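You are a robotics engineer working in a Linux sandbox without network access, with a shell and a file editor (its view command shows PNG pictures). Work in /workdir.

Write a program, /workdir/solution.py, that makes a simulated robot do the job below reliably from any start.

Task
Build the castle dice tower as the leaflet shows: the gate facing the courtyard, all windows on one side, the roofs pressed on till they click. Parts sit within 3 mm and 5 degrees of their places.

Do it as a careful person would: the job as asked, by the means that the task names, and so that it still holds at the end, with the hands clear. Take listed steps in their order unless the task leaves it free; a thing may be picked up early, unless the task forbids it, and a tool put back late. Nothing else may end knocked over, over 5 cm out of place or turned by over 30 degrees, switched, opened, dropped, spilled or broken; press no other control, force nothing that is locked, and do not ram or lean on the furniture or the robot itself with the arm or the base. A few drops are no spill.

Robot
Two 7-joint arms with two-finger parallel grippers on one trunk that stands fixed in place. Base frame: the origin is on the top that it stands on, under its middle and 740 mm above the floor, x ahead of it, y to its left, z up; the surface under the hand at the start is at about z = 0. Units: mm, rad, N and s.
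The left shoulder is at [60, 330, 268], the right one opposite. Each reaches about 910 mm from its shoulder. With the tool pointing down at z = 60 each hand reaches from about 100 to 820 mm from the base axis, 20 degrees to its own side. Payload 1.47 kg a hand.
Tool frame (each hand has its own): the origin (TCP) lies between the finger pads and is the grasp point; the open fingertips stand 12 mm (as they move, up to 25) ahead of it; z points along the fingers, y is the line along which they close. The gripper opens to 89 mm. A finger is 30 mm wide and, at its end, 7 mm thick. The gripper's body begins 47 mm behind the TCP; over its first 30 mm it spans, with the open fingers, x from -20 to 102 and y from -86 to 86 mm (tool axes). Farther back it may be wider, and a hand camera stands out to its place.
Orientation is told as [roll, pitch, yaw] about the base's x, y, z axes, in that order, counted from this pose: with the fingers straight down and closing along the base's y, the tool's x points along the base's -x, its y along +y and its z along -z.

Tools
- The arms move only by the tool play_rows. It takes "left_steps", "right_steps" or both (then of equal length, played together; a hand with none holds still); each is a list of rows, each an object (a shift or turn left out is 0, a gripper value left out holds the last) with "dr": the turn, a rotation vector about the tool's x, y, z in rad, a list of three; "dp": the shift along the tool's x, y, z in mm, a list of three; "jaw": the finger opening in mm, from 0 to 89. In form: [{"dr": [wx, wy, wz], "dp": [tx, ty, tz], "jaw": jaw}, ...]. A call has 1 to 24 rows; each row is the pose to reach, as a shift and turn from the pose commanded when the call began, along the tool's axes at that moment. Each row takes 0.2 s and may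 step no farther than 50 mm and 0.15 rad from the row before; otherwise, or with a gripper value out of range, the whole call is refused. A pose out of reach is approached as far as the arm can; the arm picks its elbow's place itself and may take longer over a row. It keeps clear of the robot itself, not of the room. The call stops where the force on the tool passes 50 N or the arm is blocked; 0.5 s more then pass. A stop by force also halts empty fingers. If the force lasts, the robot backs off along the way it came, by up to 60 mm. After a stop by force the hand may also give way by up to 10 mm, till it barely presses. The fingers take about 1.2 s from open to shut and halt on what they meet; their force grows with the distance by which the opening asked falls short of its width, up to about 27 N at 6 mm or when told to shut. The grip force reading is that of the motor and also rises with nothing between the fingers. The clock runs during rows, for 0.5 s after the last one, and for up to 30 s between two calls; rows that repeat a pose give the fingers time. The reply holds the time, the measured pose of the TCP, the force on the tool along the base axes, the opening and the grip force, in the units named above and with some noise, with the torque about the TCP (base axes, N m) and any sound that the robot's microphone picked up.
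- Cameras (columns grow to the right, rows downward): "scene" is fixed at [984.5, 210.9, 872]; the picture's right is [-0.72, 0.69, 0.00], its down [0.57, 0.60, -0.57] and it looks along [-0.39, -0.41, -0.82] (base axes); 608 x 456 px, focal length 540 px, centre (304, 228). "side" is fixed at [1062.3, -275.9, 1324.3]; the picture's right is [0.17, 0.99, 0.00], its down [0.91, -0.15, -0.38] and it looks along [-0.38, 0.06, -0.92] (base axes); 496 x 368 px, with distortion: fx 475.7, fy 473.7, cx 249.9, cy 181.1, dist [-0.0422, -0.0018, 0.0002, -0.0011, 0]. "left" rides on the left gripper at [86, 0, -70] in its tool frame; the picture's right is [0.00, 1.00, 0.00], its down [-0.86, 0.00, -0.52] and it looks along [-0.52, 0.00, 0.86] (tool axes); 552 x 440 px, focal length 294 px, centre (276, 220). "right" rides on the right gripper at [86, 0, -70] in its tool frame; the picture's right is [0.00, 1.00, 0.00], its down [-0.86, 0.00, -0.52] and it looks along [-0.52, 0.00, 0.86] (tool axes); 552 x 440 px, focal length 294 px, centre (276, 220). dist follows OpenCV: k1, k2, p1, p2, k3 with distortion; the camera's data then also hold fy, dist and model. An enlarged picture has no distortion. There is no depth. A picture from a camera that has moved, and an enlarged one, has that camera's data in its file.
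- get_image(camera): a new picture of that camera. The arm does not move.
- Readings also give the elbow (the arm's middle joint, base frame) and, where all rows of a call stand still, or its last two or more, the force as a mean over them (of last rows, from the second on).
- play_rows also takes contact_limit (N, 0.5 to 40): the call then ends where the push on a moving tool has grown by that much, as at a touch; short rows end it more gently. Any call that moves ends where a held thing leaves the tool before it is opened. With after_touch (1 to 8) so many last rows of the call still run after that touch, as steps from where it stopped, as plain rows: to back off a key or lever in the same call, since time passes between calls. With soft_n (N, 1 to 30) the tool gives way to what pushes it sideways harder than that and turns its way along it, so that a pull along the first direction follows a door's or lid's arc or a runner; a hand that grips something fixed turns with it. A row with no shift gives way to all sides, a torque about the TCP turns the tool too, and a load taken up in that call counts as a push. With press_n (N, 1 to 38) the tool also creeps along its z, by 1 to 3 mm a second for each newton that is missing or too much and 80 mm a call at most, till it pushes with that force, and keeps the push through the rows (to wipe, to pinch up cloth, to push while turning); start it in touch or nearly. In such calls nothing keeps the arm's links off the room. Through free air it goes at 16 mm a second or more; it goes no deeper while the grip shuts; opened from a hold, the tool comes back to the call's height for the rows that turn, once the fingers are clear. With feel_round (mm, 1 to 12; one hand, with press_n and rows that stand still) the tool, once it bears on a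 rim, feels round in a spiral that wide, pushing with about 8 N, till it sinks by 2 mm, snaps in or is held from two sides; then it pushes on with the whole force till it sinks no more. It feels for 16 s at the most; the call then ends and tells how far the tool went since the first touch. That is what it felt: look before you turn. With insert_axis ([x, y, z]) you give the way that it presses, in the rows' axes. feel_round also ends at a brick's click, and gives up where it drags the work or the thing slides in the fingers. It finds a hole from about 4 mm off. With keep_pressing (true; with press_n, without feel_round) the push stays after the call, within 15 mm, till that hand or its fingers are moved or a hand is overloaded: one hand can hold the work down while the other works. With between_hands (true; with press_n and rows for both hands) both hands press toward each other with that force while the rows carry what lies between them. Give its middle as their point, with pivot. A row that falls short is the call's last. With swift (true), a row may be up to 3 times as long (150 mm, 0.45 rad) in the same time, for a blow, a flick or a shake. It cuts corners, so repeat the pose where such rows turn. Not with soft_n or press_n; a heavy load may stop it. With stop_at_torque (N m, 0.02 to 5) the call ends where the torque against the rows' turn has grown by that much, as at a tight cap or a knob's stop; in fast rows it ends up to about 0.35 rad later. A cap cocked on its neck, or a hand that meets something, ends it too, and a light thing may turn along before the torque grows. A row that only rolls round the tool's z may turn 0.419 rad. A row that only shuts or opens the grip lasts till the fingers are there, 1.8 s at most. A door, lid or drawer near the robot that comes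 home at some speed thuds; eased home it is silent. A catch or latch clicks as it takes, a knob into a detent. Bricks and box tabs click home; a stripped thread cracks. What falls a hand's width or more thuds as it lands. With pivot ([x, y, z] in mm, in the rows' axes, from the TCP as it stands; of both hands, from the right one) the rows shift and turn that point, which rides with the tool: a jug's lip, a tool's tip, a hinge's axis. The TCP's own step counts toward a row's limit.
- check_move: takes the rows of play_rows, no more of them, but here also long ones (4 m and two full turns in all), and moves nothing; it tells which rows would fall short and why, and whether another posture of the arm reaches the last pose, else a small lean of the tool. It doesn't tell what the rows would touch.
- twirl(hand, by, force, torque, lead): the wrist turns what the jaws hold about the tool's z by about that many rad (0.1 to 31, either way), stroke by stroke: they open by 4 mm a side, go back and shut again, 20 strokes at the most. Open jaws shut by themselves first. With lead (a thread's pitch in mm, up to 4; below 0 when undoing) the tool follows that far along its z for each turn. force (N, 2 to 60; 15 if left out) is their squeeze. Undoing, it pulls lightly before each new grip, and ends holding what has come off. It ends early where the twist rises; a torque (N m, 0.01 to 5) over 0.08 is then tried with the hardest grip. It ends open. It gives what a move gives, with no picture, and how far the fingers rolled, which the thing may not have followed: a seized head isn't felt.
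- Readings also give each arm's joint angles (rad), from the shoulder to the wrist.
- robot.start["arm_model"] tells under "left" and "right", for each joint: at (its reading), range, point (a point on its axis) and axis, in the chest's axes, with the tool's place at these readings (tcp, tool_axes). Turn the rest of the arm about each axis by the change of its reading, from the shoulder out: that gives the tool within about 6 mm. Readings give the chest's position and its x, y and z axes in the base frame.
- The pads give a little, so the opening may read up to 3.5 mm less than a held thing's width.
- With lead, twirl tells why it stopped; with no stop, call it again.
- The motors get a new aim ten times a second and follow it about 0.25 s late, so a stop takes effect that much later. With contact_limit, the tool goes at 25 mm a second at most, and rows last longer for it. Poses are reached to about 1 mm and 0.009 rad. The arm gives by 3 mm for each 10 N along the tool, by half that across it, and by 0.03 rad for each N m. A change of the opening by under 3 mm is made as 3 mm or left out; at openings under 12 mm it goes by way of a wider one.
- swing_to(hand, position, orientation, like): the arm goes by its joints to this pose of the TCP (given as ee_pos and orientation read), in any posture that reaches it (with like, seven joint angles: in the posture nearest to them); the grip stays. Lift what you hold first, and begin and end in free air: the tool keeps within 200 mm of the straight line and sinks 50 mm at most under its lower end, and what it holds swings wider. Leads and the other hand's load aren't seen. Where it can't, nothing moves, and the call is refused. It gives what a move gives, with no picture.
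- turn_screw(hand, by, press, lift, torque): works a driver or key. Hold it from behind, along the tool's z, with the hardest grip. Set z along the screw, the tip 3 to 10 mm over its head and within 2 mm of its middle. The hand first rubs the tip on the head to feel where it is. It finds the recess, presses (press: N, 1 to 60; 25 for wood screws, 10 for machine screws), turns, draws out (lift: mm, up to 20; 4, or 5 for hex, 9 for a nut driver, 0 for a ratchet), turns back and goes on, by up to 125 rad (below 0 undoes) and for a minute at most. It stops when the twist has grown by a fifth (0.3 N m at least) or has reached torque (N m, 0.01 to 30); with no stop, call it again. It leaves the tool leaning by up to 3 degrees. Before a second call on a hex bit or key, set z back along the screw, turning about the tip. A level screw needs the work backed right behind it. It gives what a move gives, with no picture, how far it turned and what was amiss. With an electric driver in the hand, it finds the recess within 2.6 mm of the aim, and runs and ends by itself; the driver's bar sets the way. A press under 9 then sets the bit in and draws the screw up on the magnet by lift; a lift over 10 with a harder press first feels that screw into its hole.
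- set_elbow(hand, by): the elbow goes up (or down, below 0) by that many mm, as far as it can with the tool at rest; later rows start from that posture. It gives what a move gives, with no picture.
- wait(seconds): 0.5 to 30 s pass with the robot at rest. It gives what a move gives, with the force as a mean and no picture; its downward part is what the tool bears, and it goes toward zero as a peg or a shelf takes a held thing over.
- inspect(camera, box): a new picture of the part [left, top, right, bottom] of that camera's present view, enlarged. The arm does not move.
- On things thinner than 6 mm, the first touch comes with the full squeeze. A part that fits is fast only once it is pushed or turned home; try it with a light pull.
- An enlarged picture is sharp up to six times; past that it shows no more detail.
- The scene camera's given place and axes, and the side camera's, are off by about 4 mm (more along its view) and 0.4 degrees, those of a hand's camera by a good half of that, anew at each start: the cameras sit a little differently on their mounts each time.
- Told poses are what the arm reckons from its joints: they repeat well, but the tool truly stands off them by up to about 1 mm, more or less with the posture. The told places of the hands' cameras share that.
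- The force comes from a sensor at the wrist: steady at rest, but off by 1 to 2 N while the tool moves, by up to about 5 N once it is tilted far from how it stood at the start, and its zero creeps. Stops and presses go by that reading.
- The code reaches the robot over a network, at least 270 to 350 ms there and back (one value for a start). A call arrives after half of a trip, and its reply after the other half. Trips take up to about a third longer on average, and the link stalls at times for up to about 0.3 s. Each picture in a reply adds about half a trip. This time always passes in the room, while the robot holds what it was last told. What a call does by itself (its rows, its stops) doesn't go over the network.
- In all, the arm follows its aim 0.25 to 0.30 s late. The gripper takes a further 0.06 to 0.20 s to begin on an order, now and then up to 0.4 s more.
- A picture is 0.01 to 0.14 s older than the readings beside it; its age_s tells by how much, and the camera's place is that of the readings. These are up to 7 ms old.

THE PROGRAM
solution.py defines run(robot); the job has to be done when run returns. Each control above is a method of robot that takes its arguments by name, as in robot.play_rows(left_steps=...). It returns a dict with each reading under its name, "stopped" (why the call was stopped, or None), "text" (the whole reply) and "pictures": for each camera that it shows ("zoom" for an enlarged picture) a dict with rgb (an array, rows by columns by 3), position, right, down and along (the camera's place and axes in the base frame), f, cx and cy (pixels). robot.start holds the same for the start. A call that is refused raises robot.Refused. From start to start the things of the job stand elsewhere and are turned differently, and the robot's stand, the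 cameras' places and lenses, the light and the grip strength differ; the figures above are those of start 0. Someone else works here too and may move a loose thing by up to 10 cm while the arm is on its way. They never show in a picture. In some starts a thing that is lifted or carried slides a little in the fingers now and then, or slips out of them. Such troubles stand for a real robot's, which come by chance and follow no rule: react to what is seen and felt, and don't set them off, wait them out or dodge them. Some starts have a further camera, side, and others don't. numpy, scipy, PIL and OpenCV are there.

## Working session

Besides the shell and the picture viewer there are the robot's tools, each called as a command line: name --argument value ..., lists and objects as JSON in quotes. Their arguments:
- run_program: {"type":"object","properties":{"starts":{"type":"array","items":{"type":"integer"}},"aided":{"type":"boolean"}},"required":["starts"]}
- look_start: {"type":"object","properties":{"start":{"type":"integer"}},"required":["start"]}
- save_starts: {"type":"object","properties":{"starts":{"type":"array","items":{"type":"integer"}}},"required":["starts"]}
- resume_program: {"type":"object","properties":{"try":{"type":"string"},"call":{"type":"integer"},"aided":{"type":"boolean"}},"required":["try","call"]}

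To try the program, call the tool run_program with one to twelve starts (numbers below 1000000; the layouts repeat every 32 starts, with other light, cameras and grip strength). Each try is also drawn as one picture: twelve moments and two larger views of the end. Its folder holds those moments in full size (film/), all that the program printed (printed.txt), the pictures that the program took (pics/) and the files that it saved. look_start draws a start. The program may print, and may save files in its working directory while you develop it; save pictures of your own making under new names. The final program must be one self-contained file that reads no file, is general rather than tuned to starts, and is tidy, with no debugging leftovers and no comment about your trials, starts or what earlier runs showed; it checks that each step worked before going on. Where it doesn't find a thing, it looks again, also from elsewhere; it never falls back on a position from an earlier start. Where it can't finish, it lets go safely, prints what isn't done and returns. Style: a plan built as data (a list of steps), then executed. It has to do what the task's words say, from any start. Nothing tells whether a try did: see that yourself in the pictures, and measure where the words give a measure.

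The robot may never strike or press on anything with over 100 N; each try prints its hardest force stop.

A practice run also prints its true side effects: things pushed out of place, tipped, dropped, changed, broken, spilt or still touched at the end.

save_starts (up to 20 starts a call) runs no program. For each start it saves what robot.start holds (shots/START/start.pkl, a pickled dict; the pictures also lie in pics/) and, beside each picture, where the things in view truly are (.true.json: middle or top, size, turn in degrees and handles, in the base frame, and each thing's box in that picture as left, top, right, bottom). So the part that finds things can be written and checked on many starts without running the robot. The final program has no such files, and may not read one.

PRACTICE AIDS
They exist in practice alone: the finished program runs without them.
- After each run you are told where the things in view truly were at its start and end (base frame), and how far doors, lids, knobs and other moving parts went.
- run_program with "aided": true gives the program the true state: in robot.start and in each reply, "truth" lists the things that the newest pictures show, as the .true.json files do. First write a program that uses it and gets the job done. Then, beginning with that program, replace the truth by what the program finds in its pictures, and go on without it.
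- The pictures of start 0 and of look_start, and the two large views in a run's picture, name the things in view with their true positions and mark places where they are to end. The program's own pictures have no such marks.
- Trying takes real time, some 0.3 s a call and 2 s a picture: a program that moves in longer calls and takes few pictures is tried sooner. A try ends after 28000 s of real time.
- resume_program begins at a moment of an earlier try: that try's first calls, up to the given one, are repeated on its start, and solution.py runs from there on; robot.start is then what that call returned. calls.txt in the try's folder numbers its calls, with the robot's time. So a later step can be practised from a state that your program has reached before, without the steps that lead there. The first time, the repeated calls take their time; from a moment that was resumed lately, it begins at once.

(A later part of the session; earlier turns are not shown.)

```bash
cd /workdir && cat src/f_table.py
```

```text
# ------------------------------------------------------------------ what is on the table

GROUNDS = {"courtyard": COURT_TOP, "orange tray": TRAY_FLOOR, "white tray": TRAY_FLOOR}
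OVERVIEW = 285.0  # the tool's height for a look over the table
FAINT, DOUBTFUL, SEEN, GOOD, CERTAIN = 0.33, 0.45, 0.62, 0.72, 0.88  # qualities of a fit


@dataclass(eq=False)
class Thing:
    kind: str
    home: str  # the ground on which to look for it first
    pose: np.ndarray = None  # where it was last seen
    known: bool = False  # whether it is still taken to be there
    seat: np.ndarray = None  # its place in the courtyard's frame, once it is built in
    berth: np.ndarray = None  # where it was first seen
    clicked: bool = False

    @property
    def shape(self):
        return SHAPES[self.kind]

    @property
    def middle(self):
        return apply(self.pose, self.shape.middle)


class Table:
    """Keeps track of the things on the table and moves the arms among them."""

    def __init__(self, robot, things):
        self.robot, self.things = robot, things
        readings = dict(robot.start)
        self.arms = [Arm(robot, side, readings) for side in ("left", "right")]
        self.arms[0].twin, self.arms[1].twin = self.arms[1].parked_bulk(), self.arms[0].parked_bulk()
        self.fixtures = [(stand_shape(), np.eye(4))]
        self.leaflet = headroom_shape(), np.eye(4)
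        self.courtyard = self.all("courtyard")[0]
        self.courtyard.seat = np.eye(4)

    def all(self, kind):
        return [thing for thing in self.things if thing.kind == kind]

    def known(self, *but):
        return [thing for thing in self.things if thing.known and thing not in but]

    def built(self):
        return [thing for thing in self.things if thing.seat is not None and thing is not self.courtyard]

    def solids(self, *but):
        return [(thing.shape, thing.pose) for thing in self.known(*but)] + self.fixtures + [self.leaflet]

    def occluders(self, arm, *but):
        return self.solids(*but) + [(fingers_shape(round(arm.opening)), arm.tool)]

    def ground(self, point):
        """The level of what a loose part would stand on at the point."""
        for thing in self.known():
            if thing.kind in GROUNDS and (np.abs(apply(inv(thing.pose), point)) < thing.shape.corners.max(0))[:2].all():
                return GROUNDS[thing.kind]
        return 0.0

    def relocate(self, thing, pose):
        """Notes where a thing is; what is built on the courtyard goes with it."""
        if thing is self.courtyard:
            for part in self.built():
                part.pose = pose @ inv(thing.pose) @ part.pose
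        if thing.pose is None:
            thing.berth = pose
            if thing.shape.holder and lean(pose) < 0.2:
                self.fixtures.append((thing.shape.holder, pose))
        thing.pose, thing.known = pose, True

    # ---- getting about

    def park(self, *but):
        for arm in self.arms:
            if not (arm in but or arm.resting or self.move(arm, arm.rest)):
                raise Trouble(f"the {arm.side} arm cannot get out of the way")

    def travel(self, arm, goal):
        """Parks the other arm and moves this one to the goal, if need be by way of its own resting place."""
        self.park(arm)
        if not (self.move(arm, goal) or (self.move(arm, arm.rest) and self.move(arm, goal))):
            arm.goal = goal
            raise Trouble(f"the {arm.side} arm finds no clear way")

    def move(self, arm, goal):
        """Takes the hand to the goal by a clear way; tells whether there was one."""
        arm.goal = goal
        if norm(arm.tool[:3, 3] - goal[:3, 3]) > 15 or angle_between(arm.tool, goal) > 0.15:
            busy = [other.bulk(other.joints, other.opening) for other in self.arms if not (other is arm or other.resting)]
            rise, postures = next(routes(arm, goal, self.solids(arm.load) + busy), (0, None))
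            if not postures:
                return False
            if rise:
                arm.glide(shifted(arm.tool, rise * UP))
            for joints in postures:
                arm.swing(joints)
        if norm(arm.tool[:3, 3] - goal[:3, 3]) > 4 or angle_between(arm.tool, goal) > 0.03:
            arm.glide(goal)
        return True

    def hover_over(self, point):
        """Brings a hand high above the point, with its camera looking down on it; gives that arm, or None."""
        options = []
        for arm in [arm for arm in self.arms if arm.load] or self.arms:
            outward = np.arctan2(*(point - arm.chain.points[0])[1::-1])
            turns, tilts = np.array(list(product(np.arange(-90, 91, 30) * DEG, (0, 0.25, 0.5)))).T
            tools = np.array([frame((*point[:2], 0), outward, -tilt) @ frame(OVERVIEW * UP, np.pi + turn) @ DOWN
                              for turn, tilt in zip(turns, tilts)]) @ frame((0.2 * OVERVIEW, 0, 0))
            costs = posture_costs(arm, tools, 89, self.solids(arm.load), least=20) + np.abs(turns) + 4 * tilts
            options.append((costs.min() + norm(point - arm.tool[:3, 3]) / 300, tools[costs.argmin()], arm))
        cost, tool, arm = min(options, key=lambda option: option[0])
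        if not np.isfinite(cost):
            return None
        self.travel(arm, tool)
        if not arm.load and arm.opening < 80:
            arm.jaw(89)
        return arm

    # ---- finding things

    def candidates(self, view, thing, others):
        """Where the thing may be in the view, in any of the ways it can lie; the likeliest first."""
        ground = (lambda point: 0.0) if thing.kind in GROUNDS else self.ground
        count = 4 + 3 * sum(not other.known for other in self.all(thing.kind))
        found = [result for rest in thing.shape.rests for result in search(view, thing.shape, rest, ground, others, count)]
        return sorted(found, key=lambda result: 0.03 * lean(result.pose) - result.quality)

    def is_free(self, thing, pose):
        """Whether nothing else that is known takes up the room that the thing would have."""
        points = apply(pose, [(solid.mean(0) + corner) / 2 for solid in thing.shape.solids for corner in solid])
        return thing.kind in GROUNDS or all(other.shape.distance(apply(inv(other.pose), points)).min() > -1
                                            for other in self.known(thing) if other.kind not in GROUNDS)

    def note_sighting(self, thing, pose, view, others):
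        if thing.shape.ramp is not None and lean(pose) < 0.2:
            pose = storey_turn(view, thing.shape, pose, others, thing.pose if thing.known else None)
        self.relocate(thing, pose)

    def close_up(self, arm, thing, pose, others):
        """An enlarged picture of where the thing should be, and its best fit in that."""
        view = arm.look(thing.shape.surroundings(pose, 20))
        result = lock_on(view, thing.shape, pose, 4, others)
        if result.quality < CERTAIN:
            rivals = [rival for rival in self.candidates(view, thing, others) if self.is_free(thing, rival.pose)]
            if rivals and rivals[0].quality > result.quality + 0.05:
                result = rivals[0]
        if FAINT / 2 < result.quality < GOOD:
            askew = lock_on_askew(view, thing.shape, result.pose, others)
            lowest = apply(askew.pose, thing.shape.corners)[:, 2].min() - self.ground(askew.pose[:3, 3])
            if askew.quality > max(result.quality + 0.12, GOOD) and -6 < lowest < 16:
                result = askew
        return view, result

    def take_stock(self, arm, view, kind):
        """Notes the missing things of this kind that the view shows; a doubtful one gets a closer picture."""
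        wanted = [thing for thing in self.all(kind) if not thing.known]
        doubts = 2 + len(wanted)
        others = self.occluders(arm, *self.built() * (kind in GROUNDS))
        for result in self.candidates(view, wanted[0], others):
            if not wanted or result.quality < FAINT or not self.is_free(wanted[0], result.pose):
                continue
            best_view = view
            if result.quality < CERTAIN and kind not in GROUNDS:
                doubts -= 1
                if doubts < 0:
                    break
                best_view, result = self.close_up(arm, wanted[0], result.pose, others)
            if result.quality > (DOUBTFUL if kind in GROUNDS else SEEN):
                self.note_sighting(wanted.pop(), result.pose, best_view, others)

    def is_gone(self, arm, view, thing):
        """Whether the thing ought to show in the view, and shows neither there nor in a closer picture."""
        shape, others = thing.shape, self.occluders(arm, thing)
        points = apply(thing.pose, shape.samples(apply(inv(thing.pose), view.eye), shape.radius / 10)[0])
        if (view.inside(view.project(points)) & unhidden(points, view.eye, others)).mean() < 0.65:
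            return False
        if lock_on(view, shape, thing.pose, 3, others).quality > SEEN:
            return False
        return lock_on(arm.look(shape.surroundings(thing.pose, 15)), shape, thing.pose, 3, others).quality < DOUBTFUL

    def overview(self, place, things):
        """Looks down on the place for whichever of the things are missing."""
        arm = self.hover_over(place)
        if arm:
            view = arm.look(Shape.circle(*place[:2], 0, 185))
            known = self.known()
            for thing in self.known(arm.load, *self.built()):
                thing.known = not self.is_gone(arm, view, thing)
            for kind in dict.fromkeys(thing.kind for thing in self.things if thing in things + known and not thing.known):
                self.take_stock(arm, view, kind)

    def seek(self, things, hints=()):
        """Looks at the hinted places, at the things' last places and ever farther round, till all are found."""
        places = list(hints) + [thing.middle for thing in things if thing.pose is not None and not thing.known]
        grounds = [thing for thing in self.known() if thing.kind in GROUNDS]
        places += [ground.middle for ground in sorted(grounds, key=lambda ground: ground.kind != things[0].home)]
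        places += [*Shape.circle(*places[0], 130, 4), *Shape.circle(*places[0], 320, 7)]
        for k, place in enumerate(places):
            if all(thing.known for thing in things):
                return
            if all(norm((place - earlier)[:2]) > 60 for earlier in places[:k]) and place[0] > 100:
                self.overview(place, things)
        for thing in things:
            if not thing.known:
                raise Trouble(f"the {thing.kind} cannot be found")

    def sight(self, arm, thing):
        """Measures the pose of a loose thing from close by."""
        others = self.occluders(arm, thing)
        view, result = self.close_up(arm, thing, thing.pose, others)
        if result.quality < (DOUBTFUL if thing.shape.farthest(thing.pose, result.pose) < 3 else SEEN):
            thing.known = False
            raise Trouble(f"the {thing.kind} is not where it was")
        self.note_sighting(thing, result.pose, view, others)

    def hints(self, scene, kind):
        """Where the scene camera suggests that a ground lies, with the mat round it."""
        def merit(result):
            border = SHAPES[kind].surroundings(result.pose, 30) * (1, 1, 0)
            return result.quality + 0.5 * scene.tinge("mat", border).mean()

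        found = sorted(self.candidates(scene, self.all(kind)[0], []), key=merit, reverse=True)
        return [result.pose[:3, 3] for result in found[:4]] or [np.array([480.0, 0.0, 0.0])]

    def survey(self):
        """Finds the leaflet, the courtyard, the trays and the parts on them."""
        self.park()
        scene = View(self.robot.get_image(camera="scene")["pictures"]["scene"])
        hints = {kind: self.hints(scene, kind) for kind in GROUNDS}
        tents = [find_tent([scene], shape, facing(hints["courtyard"][0])) for shape in LEAFLETS]
        shape, tent = max(zip(LEAFLETS, tents), key=lambda pair: pair[1].quality)
        self.leaflet = shape, tent.pose
        self.seek([self.courtyard], hints["courtyard"])
        views = [scene] + [arm.look() for arm in self.arms if not arm.resting]
        self.leaflet = shape, find_tent(views, shape, np.array([[*tent.pose[:2, 3], heading(tent.pose)]])).pose
        for kind in GROUNDS:
            self.seek([thing for thing in self.things if thing.home == kind], hints[kind][:1])

    def free_places(self, thing):
        """Poses on the trays in which a part can be set down for a new grip."""
        shape = thing.shape
        trays = [tray for tray in self.known(self.courtyard) if tray.kind in GROUNDS]
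        grid = list(product(*[np.linspace(-1, 1, 16) * (half - shape.radius) for half in (128, 115)], (TRAY_FLOOR,)))
        spots = np.concatenate([apply(tray.pose, grid) for tray in trays])
        room = np.min([other.distance(apply(inv(pose), spots + 4 * UP)) for other, pose in self.solids(thing, *trays)], 0)
        detour = norm(spots - self.courtyard.middle, axis=1) + 0.3 * norm(spots - thing.middle, axis=1)
        best = []
        for k in np.argsort(detour - 4 * np.minimum(room, shape.radius + 50)):
            if room[k] > shape.radius + 5 and all(norm(spots[k] - spot) > 55 for spot in best):
                best.append(spots[k])
        return [shape.stood(frame(spot, yaw) @ shifted(rest, -apply(rest, shape.middle)), TRAY_FLOOR)
                for spot, yaw, rest in product(best[:6], np.arange(0, 360, 30) * DEG, shape.steady)]
```

```bash
cd /workdir && cat src/g_builder.py
```

```text
# ------------------------------------------------------------------ building

# where to aim a round part, in turn: along and across the camera's view
ASIDES = [(0, 0), (0, 0), (1, 0), (-1, 0), (0, 1), (0, -1), (2, 0), (-2, 0), (1.3, 1.3), (-1.3, -1.3)]
# degrees by which a pennant may point aside as it goes into its pillar, the best first
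FLAG_TURNS = [(0,), (-60, -30, 30, 60), range(90, 271, 30)]


@dataclass(frozen=True)
class Fitting:
    """How a part goes into or onto the one under it."""
    depth: float  # from the first touch to where it rests
    caught: float  # the depth from which it can no longer stand on the rim
    tilt: tuple = None  # degrees toward x and y with which a square part is dipped in
    force: float = 2.0


@dataclass(frozen=True)
class Step:
    action: str
    kind: str
    on: str = None
    fitting: Fitting = None
    seats: tuple = ()  # x, y, z and heading in degrees, in the courtyard's frame


class Builder(Table):
    """Carries out the steps."""

    checked = False  # whether the castle was looked over since it was last worked on

    def work_off(self, plan):
        """Keeps at the first step that is not done, and recovers from mishaps."""
        mishaps = Counter()
        for _ in range(80):
            step = next((step for step in plan if self.left_of(step)), None)
            if step is None or mishaps[step] > 7:
                return
            self.checked = False
            if not self.attempt(getattr(self, step.action), step):
                mishaps[step] += 1
                for arm in self.arms:
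                    arm.shunned.append(arm.goal)
                    self.attempt(self.let_go, arm)
                if self.built() and not any(arm.load for arm in self.arms):
                    self.attempt(self.check)

    def attempt(self, action, *arguments):
        try:
            action(*arguments)
        except (Trouble, self.robot.Refused) as trouble:
            print(f"{action.__name__}: {trouble}")
            return False
        return True

    def left_of(self, step):
        """What a step still has to do: the empty seats, the parts to press or to turn, or the last look."""
        if step.action == "check":
            return not self.checked
        if step.action == "press":
            return [thing for thing in self.all(step.kind) if not thing.clicked]
        if step.action == "turn":
            return [thing for thing in self.all(step.kind) if thing.seat is None or abs(heading(thing.seat)) > 2 * DEG]
        taken = [thing.seat for thing in self.all(step.kind) if thing.seat is not None]
        seats = [frame(seat[:3], seat[3] * DEG) for seat in step.seats]
        return [seat for seat in seats if all(apart(seat, other) > 1 for other in taken)]

    def let_go(self, arm):
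        """Sets down what the hand still holds, where it came from unless that is a tight holder, and lifts it."""
        if arm.load and arm.load.seat is not None:
            self.release(arm)
        if arm.load:
            places = self.free_places(arm.load) if arm.load.shape.holder else []
            lifted = [shifted(place, arm.grip.dig * UP) for place in places] + [arm.origin]
            costs = grip_costs(arm, [arm.grip], lifted, self.solids(arm.load), letting_go=True)[0]
            costs[-1] = 100
            self.set_down(arm, (places + [arm.origin])[np.argmin(costs + 0.005 * np.arange(len(costs)))])
        self.lift_off(arm)

    def lift_off(self, arm):
        """Raises an empty hand if it is near anything."""
        if clearance(carried(arm.tool[None], hand_balls(round(arm.opening))), self.solids())[0] < 14:
            arm.glide(shifted(arm.tool, HOVER * UP))

    # ---- taking and putting down

    def fetch(self, step):
        """Builds one part in, or sets it down in a way that lets it be built in."""
        loose = [thing for thing in self.all(step.kind) if thing.seat is None]
        self.seek([self.courtyard] + ([thing for thing in loose if thing.known] or loose)[:1])
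        thing = max((thing for thing in loose if thing.known), key=lambda thing: round(lean(thing.pose)))
        seats = [seat @ turn for seat in self.left_of(step) for turn in equal_turns(thing.shape)]
        for _ in range(4):
            ways = self.choose(thing, [self.courtyard.pose @ seat for seat in seats])
            if not ways:
                self.drag(thing)
                raise Trouble(f"no grip suited the {thing.kind} where it lay")
            if self.approach(thing, ways[0]):
                break
        else:
            raise Trouble(f"the {thing.kind} shows differently from each side")
        first, last = ways[0], ways[-1]
        self.take(thing, first)
        first.arm.glide(shifted(first.arm.tool, HOVER * UP))
        if last is not first:
            self.hand_over(thing, first, last)
        seat = inv(self.courtyard.pose) @ last.end
        if min(apart(seat, other) for other in seats) < 1:
            self.build_in(last.arm, step, seat)
        else:
            self.set_down(last.arm, last.end)

    def choose(self, thing, goals):
        """The transfers to make now; they end at one of the goals, or else at a better place to start from."""
        shape, solids, places = thing.shape, self.solids(thing), self.free_places(thing)
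        plan = partial(best_transfer, self.arms, shape, thing.pose, solids=solids)
        flat = shape.nips and abs(thing.pose[2, 1]) > 0.75
        sides_unknown = shape.ramp is not None and lean(thing.pose) > 0.6
        for turns in [] if sides_unknown else FLAG_TURNS if shape.sway else FLAG_TURNS[:1]:
            ends = [goal @ frame(yaw=turn * DEG) for goal, turn in product(goals, turns)]
            ways = best_handover(self.arms, shape, thing.pose, ends, solids) if flat else [plan(ends)]
            if ways and ways[0]:
                return ways
        if flat:
            way = plan([place for place in places if apart(place, thing.pose) > 50], holds=nips)
        else:
            way = (plan([place for place in places if not sides_unknown or lean(place) < 0.2], onward=goals)
                   or plan([place for place in places if lean(place) < lean(thing.pose) - 0.5]))
        return [way] if way else []

    def approach(self, thing, way):
        """Brings the hand over the part and looks again; tells whether the transfer still suits."""
        arm, planned = way.arm, way.source
        if arm.opening > way.grip.opening + 3:
            arm.jaw(way.grip.opening)
        self.travel(arm, shifted(planned @ way.grip.hold, HOVER * UP))
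        self.sight(arm, thing)
        way.source = min(thing.pose @ np.array(equal_turns(thing.shape)), key=partial(angle_between, planned))
        cost = posture_costs(arm, (way.source @ way.grip.hold)[None], way.grip.opening, self.solids(thing), least=0.3)
        return thing.shape.farthest(way.source, planned) < 6 and np.isfinite(cost[0])

    def take(self, thing, way):
        arm, grip = way.arm, way.grip
        tool, point = way.source @ grip.hold @ frame((0, 0, grip.dig)), (0, 0, fingertip(grip.width))
        arm.glide(shifted(tool, (HOVER - 15) * UP), point=point, jaw=grip.opening)
        if abs(arm.opening - grip.opening) > 2:
            arm.jaw(grip.opening)
        arm.glide(tool, pace=4, point=point, contact_limit=5)
        reached = norm(arm.tool[:3, 3] - tool[:3, 3]) < 2.5
        if reached:
            arm.jaw(0)
        if not reached or abs(arm.opening - grip.width) > 1.8:
            arm.jaw(grip.opening)
            arm.glide(shifted(arm.tool, HOVER * UP))
            thing.known = False
            raise Trouble(f"the fingers did not get hold of the {thing.kind}")
        hold = inv(inv(arm.tool) @ way.source)
        centring = (inv(grip.hold) - inv(hold))[1, 3]
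        arm.grip = replace(grip, hold=hold @ frame((0, -centring, 0)))
        arm.load, arm.origin = thing, way.source

    def hand_over(self, thing, first, second):
        """The first hand holds the part up, the second takes it, and the first draws back."""
        giver, taker = first.arm, second.arm
        self.travel(giver, first.end @ giver.grip.hold)
        self.measure_load(giver, giver.look(thing.shape.surroundings(thing.pose, 15)))
        second.source = thing.pose @ inv(first.end) @ second.source
        taker.jaw(second.grip.opening)
        if not self.move(taker, shifted(second.source @ second.grip.hold, HOVER * UP)):
            raise Trouble(f"the {taker.side} hand cannot get at the {thing.kind}")
        self.take(thing, second)
        giver.load, taker.origin = None, thing.berth
        giver.jaw(first.grip.width + 2 * RELEASE)
        giver.glide(giver.tool @ frame((0, 0, -80)))

    def fingertips_over(self, tip, solids):
        """Shuts the hand that best reaches the point and brings it above; gives the arm and its pose in touch."""
        tools = np.array([frame(tip, yaw, tilt) @ DOWN @ frame((0, 0, -fingertip(0)))
                          for yaw, tilt in product(np.arange(0, 360, 15) * DEG, (0, -0.2, 0.2))])
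        costs = np.array([posture_costs(arm, tools, 0, solids) + arm.resting
                          + [0.3 * angle_between(arm.tool, tool) + 10 * lean(tool @ DOWN) for tool in tools]
                          for arm in self.arms])
        if not np.isfinite(costs.min()):
            raise Trouble("no hand reaches it with its fingertips")
        which, how = np.unravel_index(costs.argmin(), costs.shape)
        arm, tool = self.arms[which], tools[how]
        if arm.opening > 2:
            arm.jaw(0)
        self.travel(arm, shifted(tool, HOVER * UP))
        return arm, tool

    def drag(self, thing):
        """Draws a part toward more room, with the shut fingertips on top of it."""
        corners, solids = apply(thing.pose, thing.shape.corners), self.solids(thing)
        shifts = Shape.circle(0, 0, 0, 40, 16)
        room = [sum(np.clip(np.min([shape.distance(apply(inv(pose), corners + share * shift + 3 * UP))
                                    for shape, pose in solids], axis=0), -5, 15).mean() for share in (0.3, 0.6, 1))
                for shift in shifts]
        thing.known = False
        arm, tool = self.fingertips_over(np.r_[thing.middle[:2], corners[:, 2].max() + 3], solids)
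        arm.glide(shifted(tool, 5 * UP))
        if arm.glide(shifted(tool, -20 * UP), pace=1, contact_limit=3)["stopped"]:
            shift = shifts[np.argmax(room)] @ arm.tool[:3, :3]
            arm.bear_down([{"dp": (shift * k / 16).tolist()} for k in range(1, 17)], 4, soft_n=8)
        arm.glide(shifted(arm.tool, HOVER * UP))

    def release(self, arm):
        width, arm.load = arm.grip.width, None
        arm.jaw(width + 2 * RELEASE)
        arm.glide(shifted(arm.tool, HOVER * UP))

    def set_down(self, arm, place):
        thing = arm.load
        self.travel(arm, shifted(place, HOVER * UP) @ arm.grip.hold)
        self.measure_load(arm, arm.look(thing.shape.surroundings(thing.pose, 15)))
        if arm.aim(shifted(place, 15 * UP), within=0.5 if thing.shape.holder else 2):
            arm.carry(shifted(place, -5 * UP), pace=1, force=2)
        self.release(arm)
        thing.pose = place

    # ---- building in

    def measure_load(self, arm, view):
        """Measures how the part sits in the fingers; that it has slid is believed only on good evidence."""
        shape, pose = arm.load.shape, arm.load.pose
        others, about = self.occluders(arm, arm.load), arm.tool @ frame((0, 0, fingertip(arm.grip.width) - 8))
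        near = partial(best_start, view, shape, others=others, about=about)
        depth, twist, swing = 0.1 if shape.turns or arm.grip.felt else 0.5, 0.012, 0.02 + 3 * shape.sway
        start = near(pose, (3, 0, 0, 0, swing, 0))
        best = fit(view, shape, pose, (1.5, 0.3, depth, 0.004, swing, twist), others, about, start)
        for pitch in np.linspace(-0.32, 0.32, 9) if best.quality < 0.8 else ():
            start = near(about @ frame(pitch=pitch) @ inv(about) @ pose, (7, 0, 9, 0, 0.04, 0))
            start = near(start, (2, 0, 2, 0, 0.04, 0))
            slid = fit(view, shape, pose, (5, 0.3, 8, 0.004, 0.3, twist), others, about, start)
            slid.quality -= 0.1 + 0.008 * shape.farthest(pose, slid.pose)
            best = max(best, slid, key=lambda result: result.quality)
        if shape.farthest(pose, best.pose) > 2:
            swung = fit(view, shape, pose, (5, 0.3, depth, 0.004, 0.3, twist), others, about, best.pose)
            best = swung if swung.quality > best.quality + 0.03 else best
        if best.quality > 0.38:
            arm.holds_at(best.pose)
        if shape.sway and lean(pose) < 0.3:
            arm.holds_at(plumbed(view, shape, arm.load.pose, about))

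    def feel_load(self, arm, mouth, fitting):
        """Takes a touch on the rim as a measure of how far from the camera the part is held."""
        pose = arm.load.pose
        height = apply(pose, arm.load.shape.corners)[:, 2].min() - mouth[2, 3]
        error = height - np.clip(height, -np.inf if fitting.tilt else -1.2, 0.3)
        ray = pose[:3, 3] - (arm.tool @ arm.mount)[:3, 3]
        if 0 < abs(error) < 8 and abs(ray[2]) > 0.35 * norm(ray):
            arm.holds_at(shifted(pose, -ray * error / ray[2]))
            arm.grip = replace(arm.grip, felt=True)

    def follow(self, arm, view, host):
        """Refits a built part that should be about where it was; tells whether it is."""
        others = self.occluders(arm, host)
        from_aside = abs(view.eye[2] - host.middle[2]) < 0.4 * norm(view.eye - host.middle)
        start = best_start(view, host.shape, host.pose, (5, 5, 1.5 * from_aside, 0, 0, 0.05), others)
        result = fit(view, host.shape, host.pose, (5, 5, 0.3, 1e-5, 1e-5, 0.1), others, start=start)
        if result.quality > DOUBTFUL:
            self.relocate(host, result.pose)
        return result.quality > DOUBTFUL

    def host(self, step, seat):
        return min(self.all(step.on), key=lambda host: apart(host.seat, seat))

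    def target(self, host, seat, fitting):
        """The seat's pose now. A square part takes its heading from its host, any other from the courtyard."""
        pose = host.pose @ inv(host.seat) @ seat
        return pose if fitting.tilt else frame(pose[:3, 3], heading(self.courtyard.pose @ seat))

    def mouth_seen(self, arm, host, seat, fitting, height=None):
        """Looks at the held part and its host together; gives the pose in which it would just touch."""
        thing = arm.load
        for _ in range(3):
            mouth = shifted(self.target(host, seat, fitting), fitting.depth * UP)
            if height:
                arm.carry(shifted(mouth, height * UP))
            view = arm.look(np.r_[thing.shape.surroundings(thing.pose, 6), Shape.circle(*mouth[:3, 3], 40)])
            self.measure_load(arm, view)
            if self.follow(arm, view, host):
                return shifted(self.target(host, seat, fitting), fitting.depth * UP)
            arm.glide(shifted(arm.tool, HOVER * UP))
            self.courtyard.known = False
            self.seek([self.courtyard])
            self.travel(arm, shifted(self.target(host, seat, fitting), HOVER * UP) @ arm.grip.hold)
        raise Trouble(f"the {host.kind} does not show under the {thing.kind}")

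    def build_in(self, arm, step, seat):
        thing, fitting = arm.load, step.fitting
        host = self.host(step, seat)
        self.travel(arm, shifted(self.target(host, seat, fitting), HOVER * UP) @ arm.grip.hold)
        for attempt in range(4 if fitting.tilt else len(ASIDES)):
            for height in (None,) if fitting.tilt else (8,) if attempt else (22, 8):
                mouth = self.mouth_seen(arm, host, seat, fitting, height)
            if (self.dip_in if fitting.tilt else self.drop_in)(arm, mouth, fitting, attempt):
                break
            self.feel_load(arm, mouth, fitting)
            arm.glide(shifted(arm.tool, (12 if fitting.tilt else 8) * UP), pace=8)
            if fitting.tilt and arm.carry(shifted(mouth, 15 * UP)):
                arm.carry(shifted(mouth, 48 * UP))
        else:
            raise Trouble(f"the {thing.kind} does not go into its place")
        self.release(arm)
        self.confirm(arm, thing, step, seat)

    def dip_in(self, arm, mouth, fitting, attempt):
        """Dips a square part's low corner into the socket, slides it till it drops in and sets it upright."""
        side = (-1) ** (len(self.built()) + attempt)
        along, across = side * DEG * np.array(fitting.tilt)
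        start = mouth @ frame((-2.1 * side, -1.5 * side, 0), pitch=along, roll=-across)
        if not (arm.carry(shifted(mouth, 18 * UP)) and arm.aim(shifted(start, 7 * UP), within=0.7)):
            return False
        idle = arm.force
        arm.carry(shifted(start, -8 * UP), pace=1, force=fitting.force)
        for slides in range(7):
            if mouth[2, 3] - arm.load.pose[2, 3] > fitting.caught:
                break
            if slides == 6 or arm.load.pose[2, 3] > mouth[2, 3] + 3.5:
                return False
            free = side * (idle - arm.force) @ mouth[:3, :2] < 2.2  # along which of its axes no wall is met yet
            shift = np.round((inv(arm.tool) @ mouth)[:3, :2] @ (side * free))
            arm.bear_down([{"dp": [0, 0, 0]}] + [{"dp": shift.tolist()}] * 5, 3 if free.any() else 8)
        turn = to_vector(inv(arm.tool) @ mouth @ arm.grip.hold)[3:]
        arm.bear_down([{"dr": (turn * min(1, k / 6)).tolist()} for k in range(1, 11)], 4,
                      pivot=inv(arm.grip.hold)[:3, 3].tolist())
        return mouth[2, 3] - arm.load.pose[2, 3] > 3

    def drop_in(self, arm, mouth, fitting, attempt):
        """Lowers a round part straight onto its peg or into its hole; later attempts aim a little aside."""
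        away = heading(arm.tool @ arm.mount @ frame(pitch=-np.pi / 2))
        aside = apply(frame(yaw=away), (*ASIDES[attempt], 0))
        if not arm.aim(shifted(mouth, aside + 4 * UP)):
            return False
        arm.carry(shifted(mouth, aside - (fitting.depth + 4) * UP), pace=1, force=fitting.force)
        return mouth[2, 3] - arm.load.pose[2, 3] > fitting.caught

    def confirm(self, arm, thing, step, seat):
        """Looks whether the part sits in its seat, and counts it as built in if so."""
        shape, host = thing.shape, self.host(step, seat)
        thing.seat, thing.pose = None, self.target(host, seat, step.fitting)
        view = arm.look(shape.surroundings(thing.pose, 22))
        self.follow(arm, view, host)
        target, others = self.target(host, seat, step.fitting), self.occluders(arm, thing)
        about, play, sway = shifted(target, 7 * UP), 0.4 if shape.sway else 3, 0.004 + shape.sway
        start = best_start(view, shape, target, (play, play, 0, *[1.7 * shape.sway] * 2, 0.1 * bool(shape.turns)),
                           others, about)
        result = fit(view, shape, target, (play, play, 0.3, sway, sway, 0.1), others, about, start)
        shift, turn = np.split(to_vector(inv(target) @ result.pose), 2)
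        thing.pose, thing.known = result.pose, result.quality > DOUBTFUL
        if not thing.known or norm(shift) > 2.8 or (shape.turns > 1 and abs(turn[2]) > 4 * DEG):
            raise Trouble(f"the {thing.kind} does not sit right")
        thing.pose = frame((*result.pose[:2, 3], target[2, 3]), heading(target) + turn[2])
        thing.seat = seat @ frame(yaw=turn[2] * bool(shape.sway))

    def turn(self, step):
        """Takes a pennant by its top and turns it in its pillar, toward where the flag has to point."""
        thing = self.left_of(step)[0]
        way = best_turn(self.arms, thing.shape, thing.pose, -heading(thing.seat), self.solids(thing))
        if way is None:
            raise Trouble(f"no hand can turn the {thing.kind}")
        arm = way.arm
        arm.jaw(way.grip.opening)
        self.travel(arm, shifted(way.source @ way.grip.hold, HOVER * UP))
        self.confirm(arm, thing, step, thing.seat)
        way.source = thing.pose
        self.take(thing, way)
        spin = heading(inv(thing.pose) @ way.end) * arm.tool[2, :3]
        count = int(norm(spin) / 0.13) + 2
        arm.play([{"dr": (spin * min(1, k / count)).tolist()} for k in range(1, count + 3)],
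                 pivot=inv(arm.grip.hold)[:3, 3].tolist(), contact_limit=12)
        seat = frame(thing.seat[:3, 3], heading(inv(self.courtyard.pose) @ thing.pose))
        self.release(arm)
        self.confirm(arm, thing, step, seat)

    def press(self, step):
        """Presses one roof home with the shut fingers, harder each time, till it clicks."""
        roof = self.left_of(step)[0]
        tip = apply(roof.pose, roof.shape.corners[:, 2].max() * UP)
        arm, tool = self.fingertips_over(tip, self.solids(*self.all(step.kind)))
        clicks = arm.clicks
        for force in (20, 28, 36):
            arm.glide(shifted(tool, 4 * UP))
            if not arm.glide(shifted(tool, -8 * UP), pace=1, contact_limit=3)["stopped"]:
                break
            arm.bear_down([{}] * 6, force)
            arm.glide(shifted(arm.tool, 15 * UP))
            roof.clicked = arm.clicks > clicks
            if roof.clicked:
                break
        if not roof.clicked:
            raise Trouble("the roof did not click")

    def check(self, step=None):
        """Looks the castle over; a part that has left its seat counts as loose again."""
        self.seek([self.courtyard])
        arm = self.hover_over(self.courtyard.middle)
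        if arm is None:
            raise Trouble("no hand gets above the castle")
        view = arm.look(np.concatenate([apply(part.pose, part.shape.corners) for part in [self.courtyard] + self.built()]))
        if not self.follow(arm, view, self.courtyard):
            self.courtyard.known = False
            self.seek([self.courtyard])
            raise Trouble("the courtyard was not where it had been")
        for part in sorted(self.built(), key=lambda part: -part.seat[2, 3]):
            part.known = not self.is_gone(arm, view, part)
            if not part.known:
                print(f"check: a {part.kind} has left its seat")
                part.seat, part.clicked = None, False
        self.checked = True


# ------------------------------------------------------------------ the leaflet's plan

FLOOR = COURT_TOP - SOCKET_DEPTH
STOREY = Fitting(SOCKET_DEPTH, caught=1.8, tilt=(2, 2))
POLE = Fitting(14, caught=4)

PLAN = [
    Step("fetch", "pillar", "courtyard", Fitting(SOCKET_DEPTH, caught=2.5, tilt=(4, 4)),
         ((PILLAR_X, -SIDE_Y, FLOOR, 0), (PILLAR_X, SIDE_Y, FLOOR, 0))),
    Step("fetch", "short rampart", "courtyard", Fitting(SOCKET_DEPTH, caught=2.8, tilt=(3, 4.5)),
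         ((PILLAR_X, 0, FLOOR, 90),)),
    Step("fetch", "long rampart", "courtyard", Fitting(SOCKET_DEPTH, caught=2.8, tilt=(1.5, 4)),
         ((RAMPART_X, -SIDE_Y, FLOOR, 0), (RAMPART_X, SIDE_Y, FLOOR, 0))),
    Step("fetch", "gatehouse", "courtyard", STOREY, ((TOWER_X, 0, FLOOR, 0),)),
    Step("fetch", "beige storey", "gatehouse", STOREY, ((TOWER_X, 0, 62, 0),)),
    Step("fetch", "purple storey", "beige storey", STOREY, ((TOWER_X, 0, 104, 0),)),
    Step("fetch", "crown", "purple storey", STOREY, ((TOWER_X, 0, 146, 0),)),
    Step("fetch", "roof", "crown", Fitting(4.8, caught=3, force=6),
         tuple((TOWER_X + x, y, 181.2, 0) for x, y in product((-PEG_XY, PEG_XY), repeat=2))),
    Step("press", "roof"),
    Step("fetch", "red pennant", "pillar", POLE, ((PILLAR_X, -SIDE_Y, 38, 0),)),
    Step("turn", "red pennant", "pillar", POLE),
    Step("fetch", "yellow pennant", "pillar", POLE, ((PILLAR_X, SIDE_Y, 38, 0),)),
    Step("turn", "yellow pennant", "pillar", POLE),
    Step("check", "castle"),
]

KIT = {  # what lies where, the larger things first
    "courtyard": ["courtyard"],
    "orange tray": ["orange tray", "purple storey", "beige storey", "gatehouse", "crown"],
    "white tray": ["white tray", *2 * ["long rampart"], "short rampart", *4 * ["roof"], *2 * ["pillar"],
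                   "red pennant", "yellow pennant"],
}


def run(robot):
    builder = Builder(robot, [Thing(kind, home) for home, kinds in KIT.items() for kind in kinds])
    if builder.attempt(builder.survey):
        builder.work_off(PLAN)
    builder.attempt(builder.park)
    undone = [f"{step.action} {step.kind}" for step in PLAN if builder.left_of(step)]
    print("Not done: " + ", ".join(undone) if undone else "The castle is built.")
```

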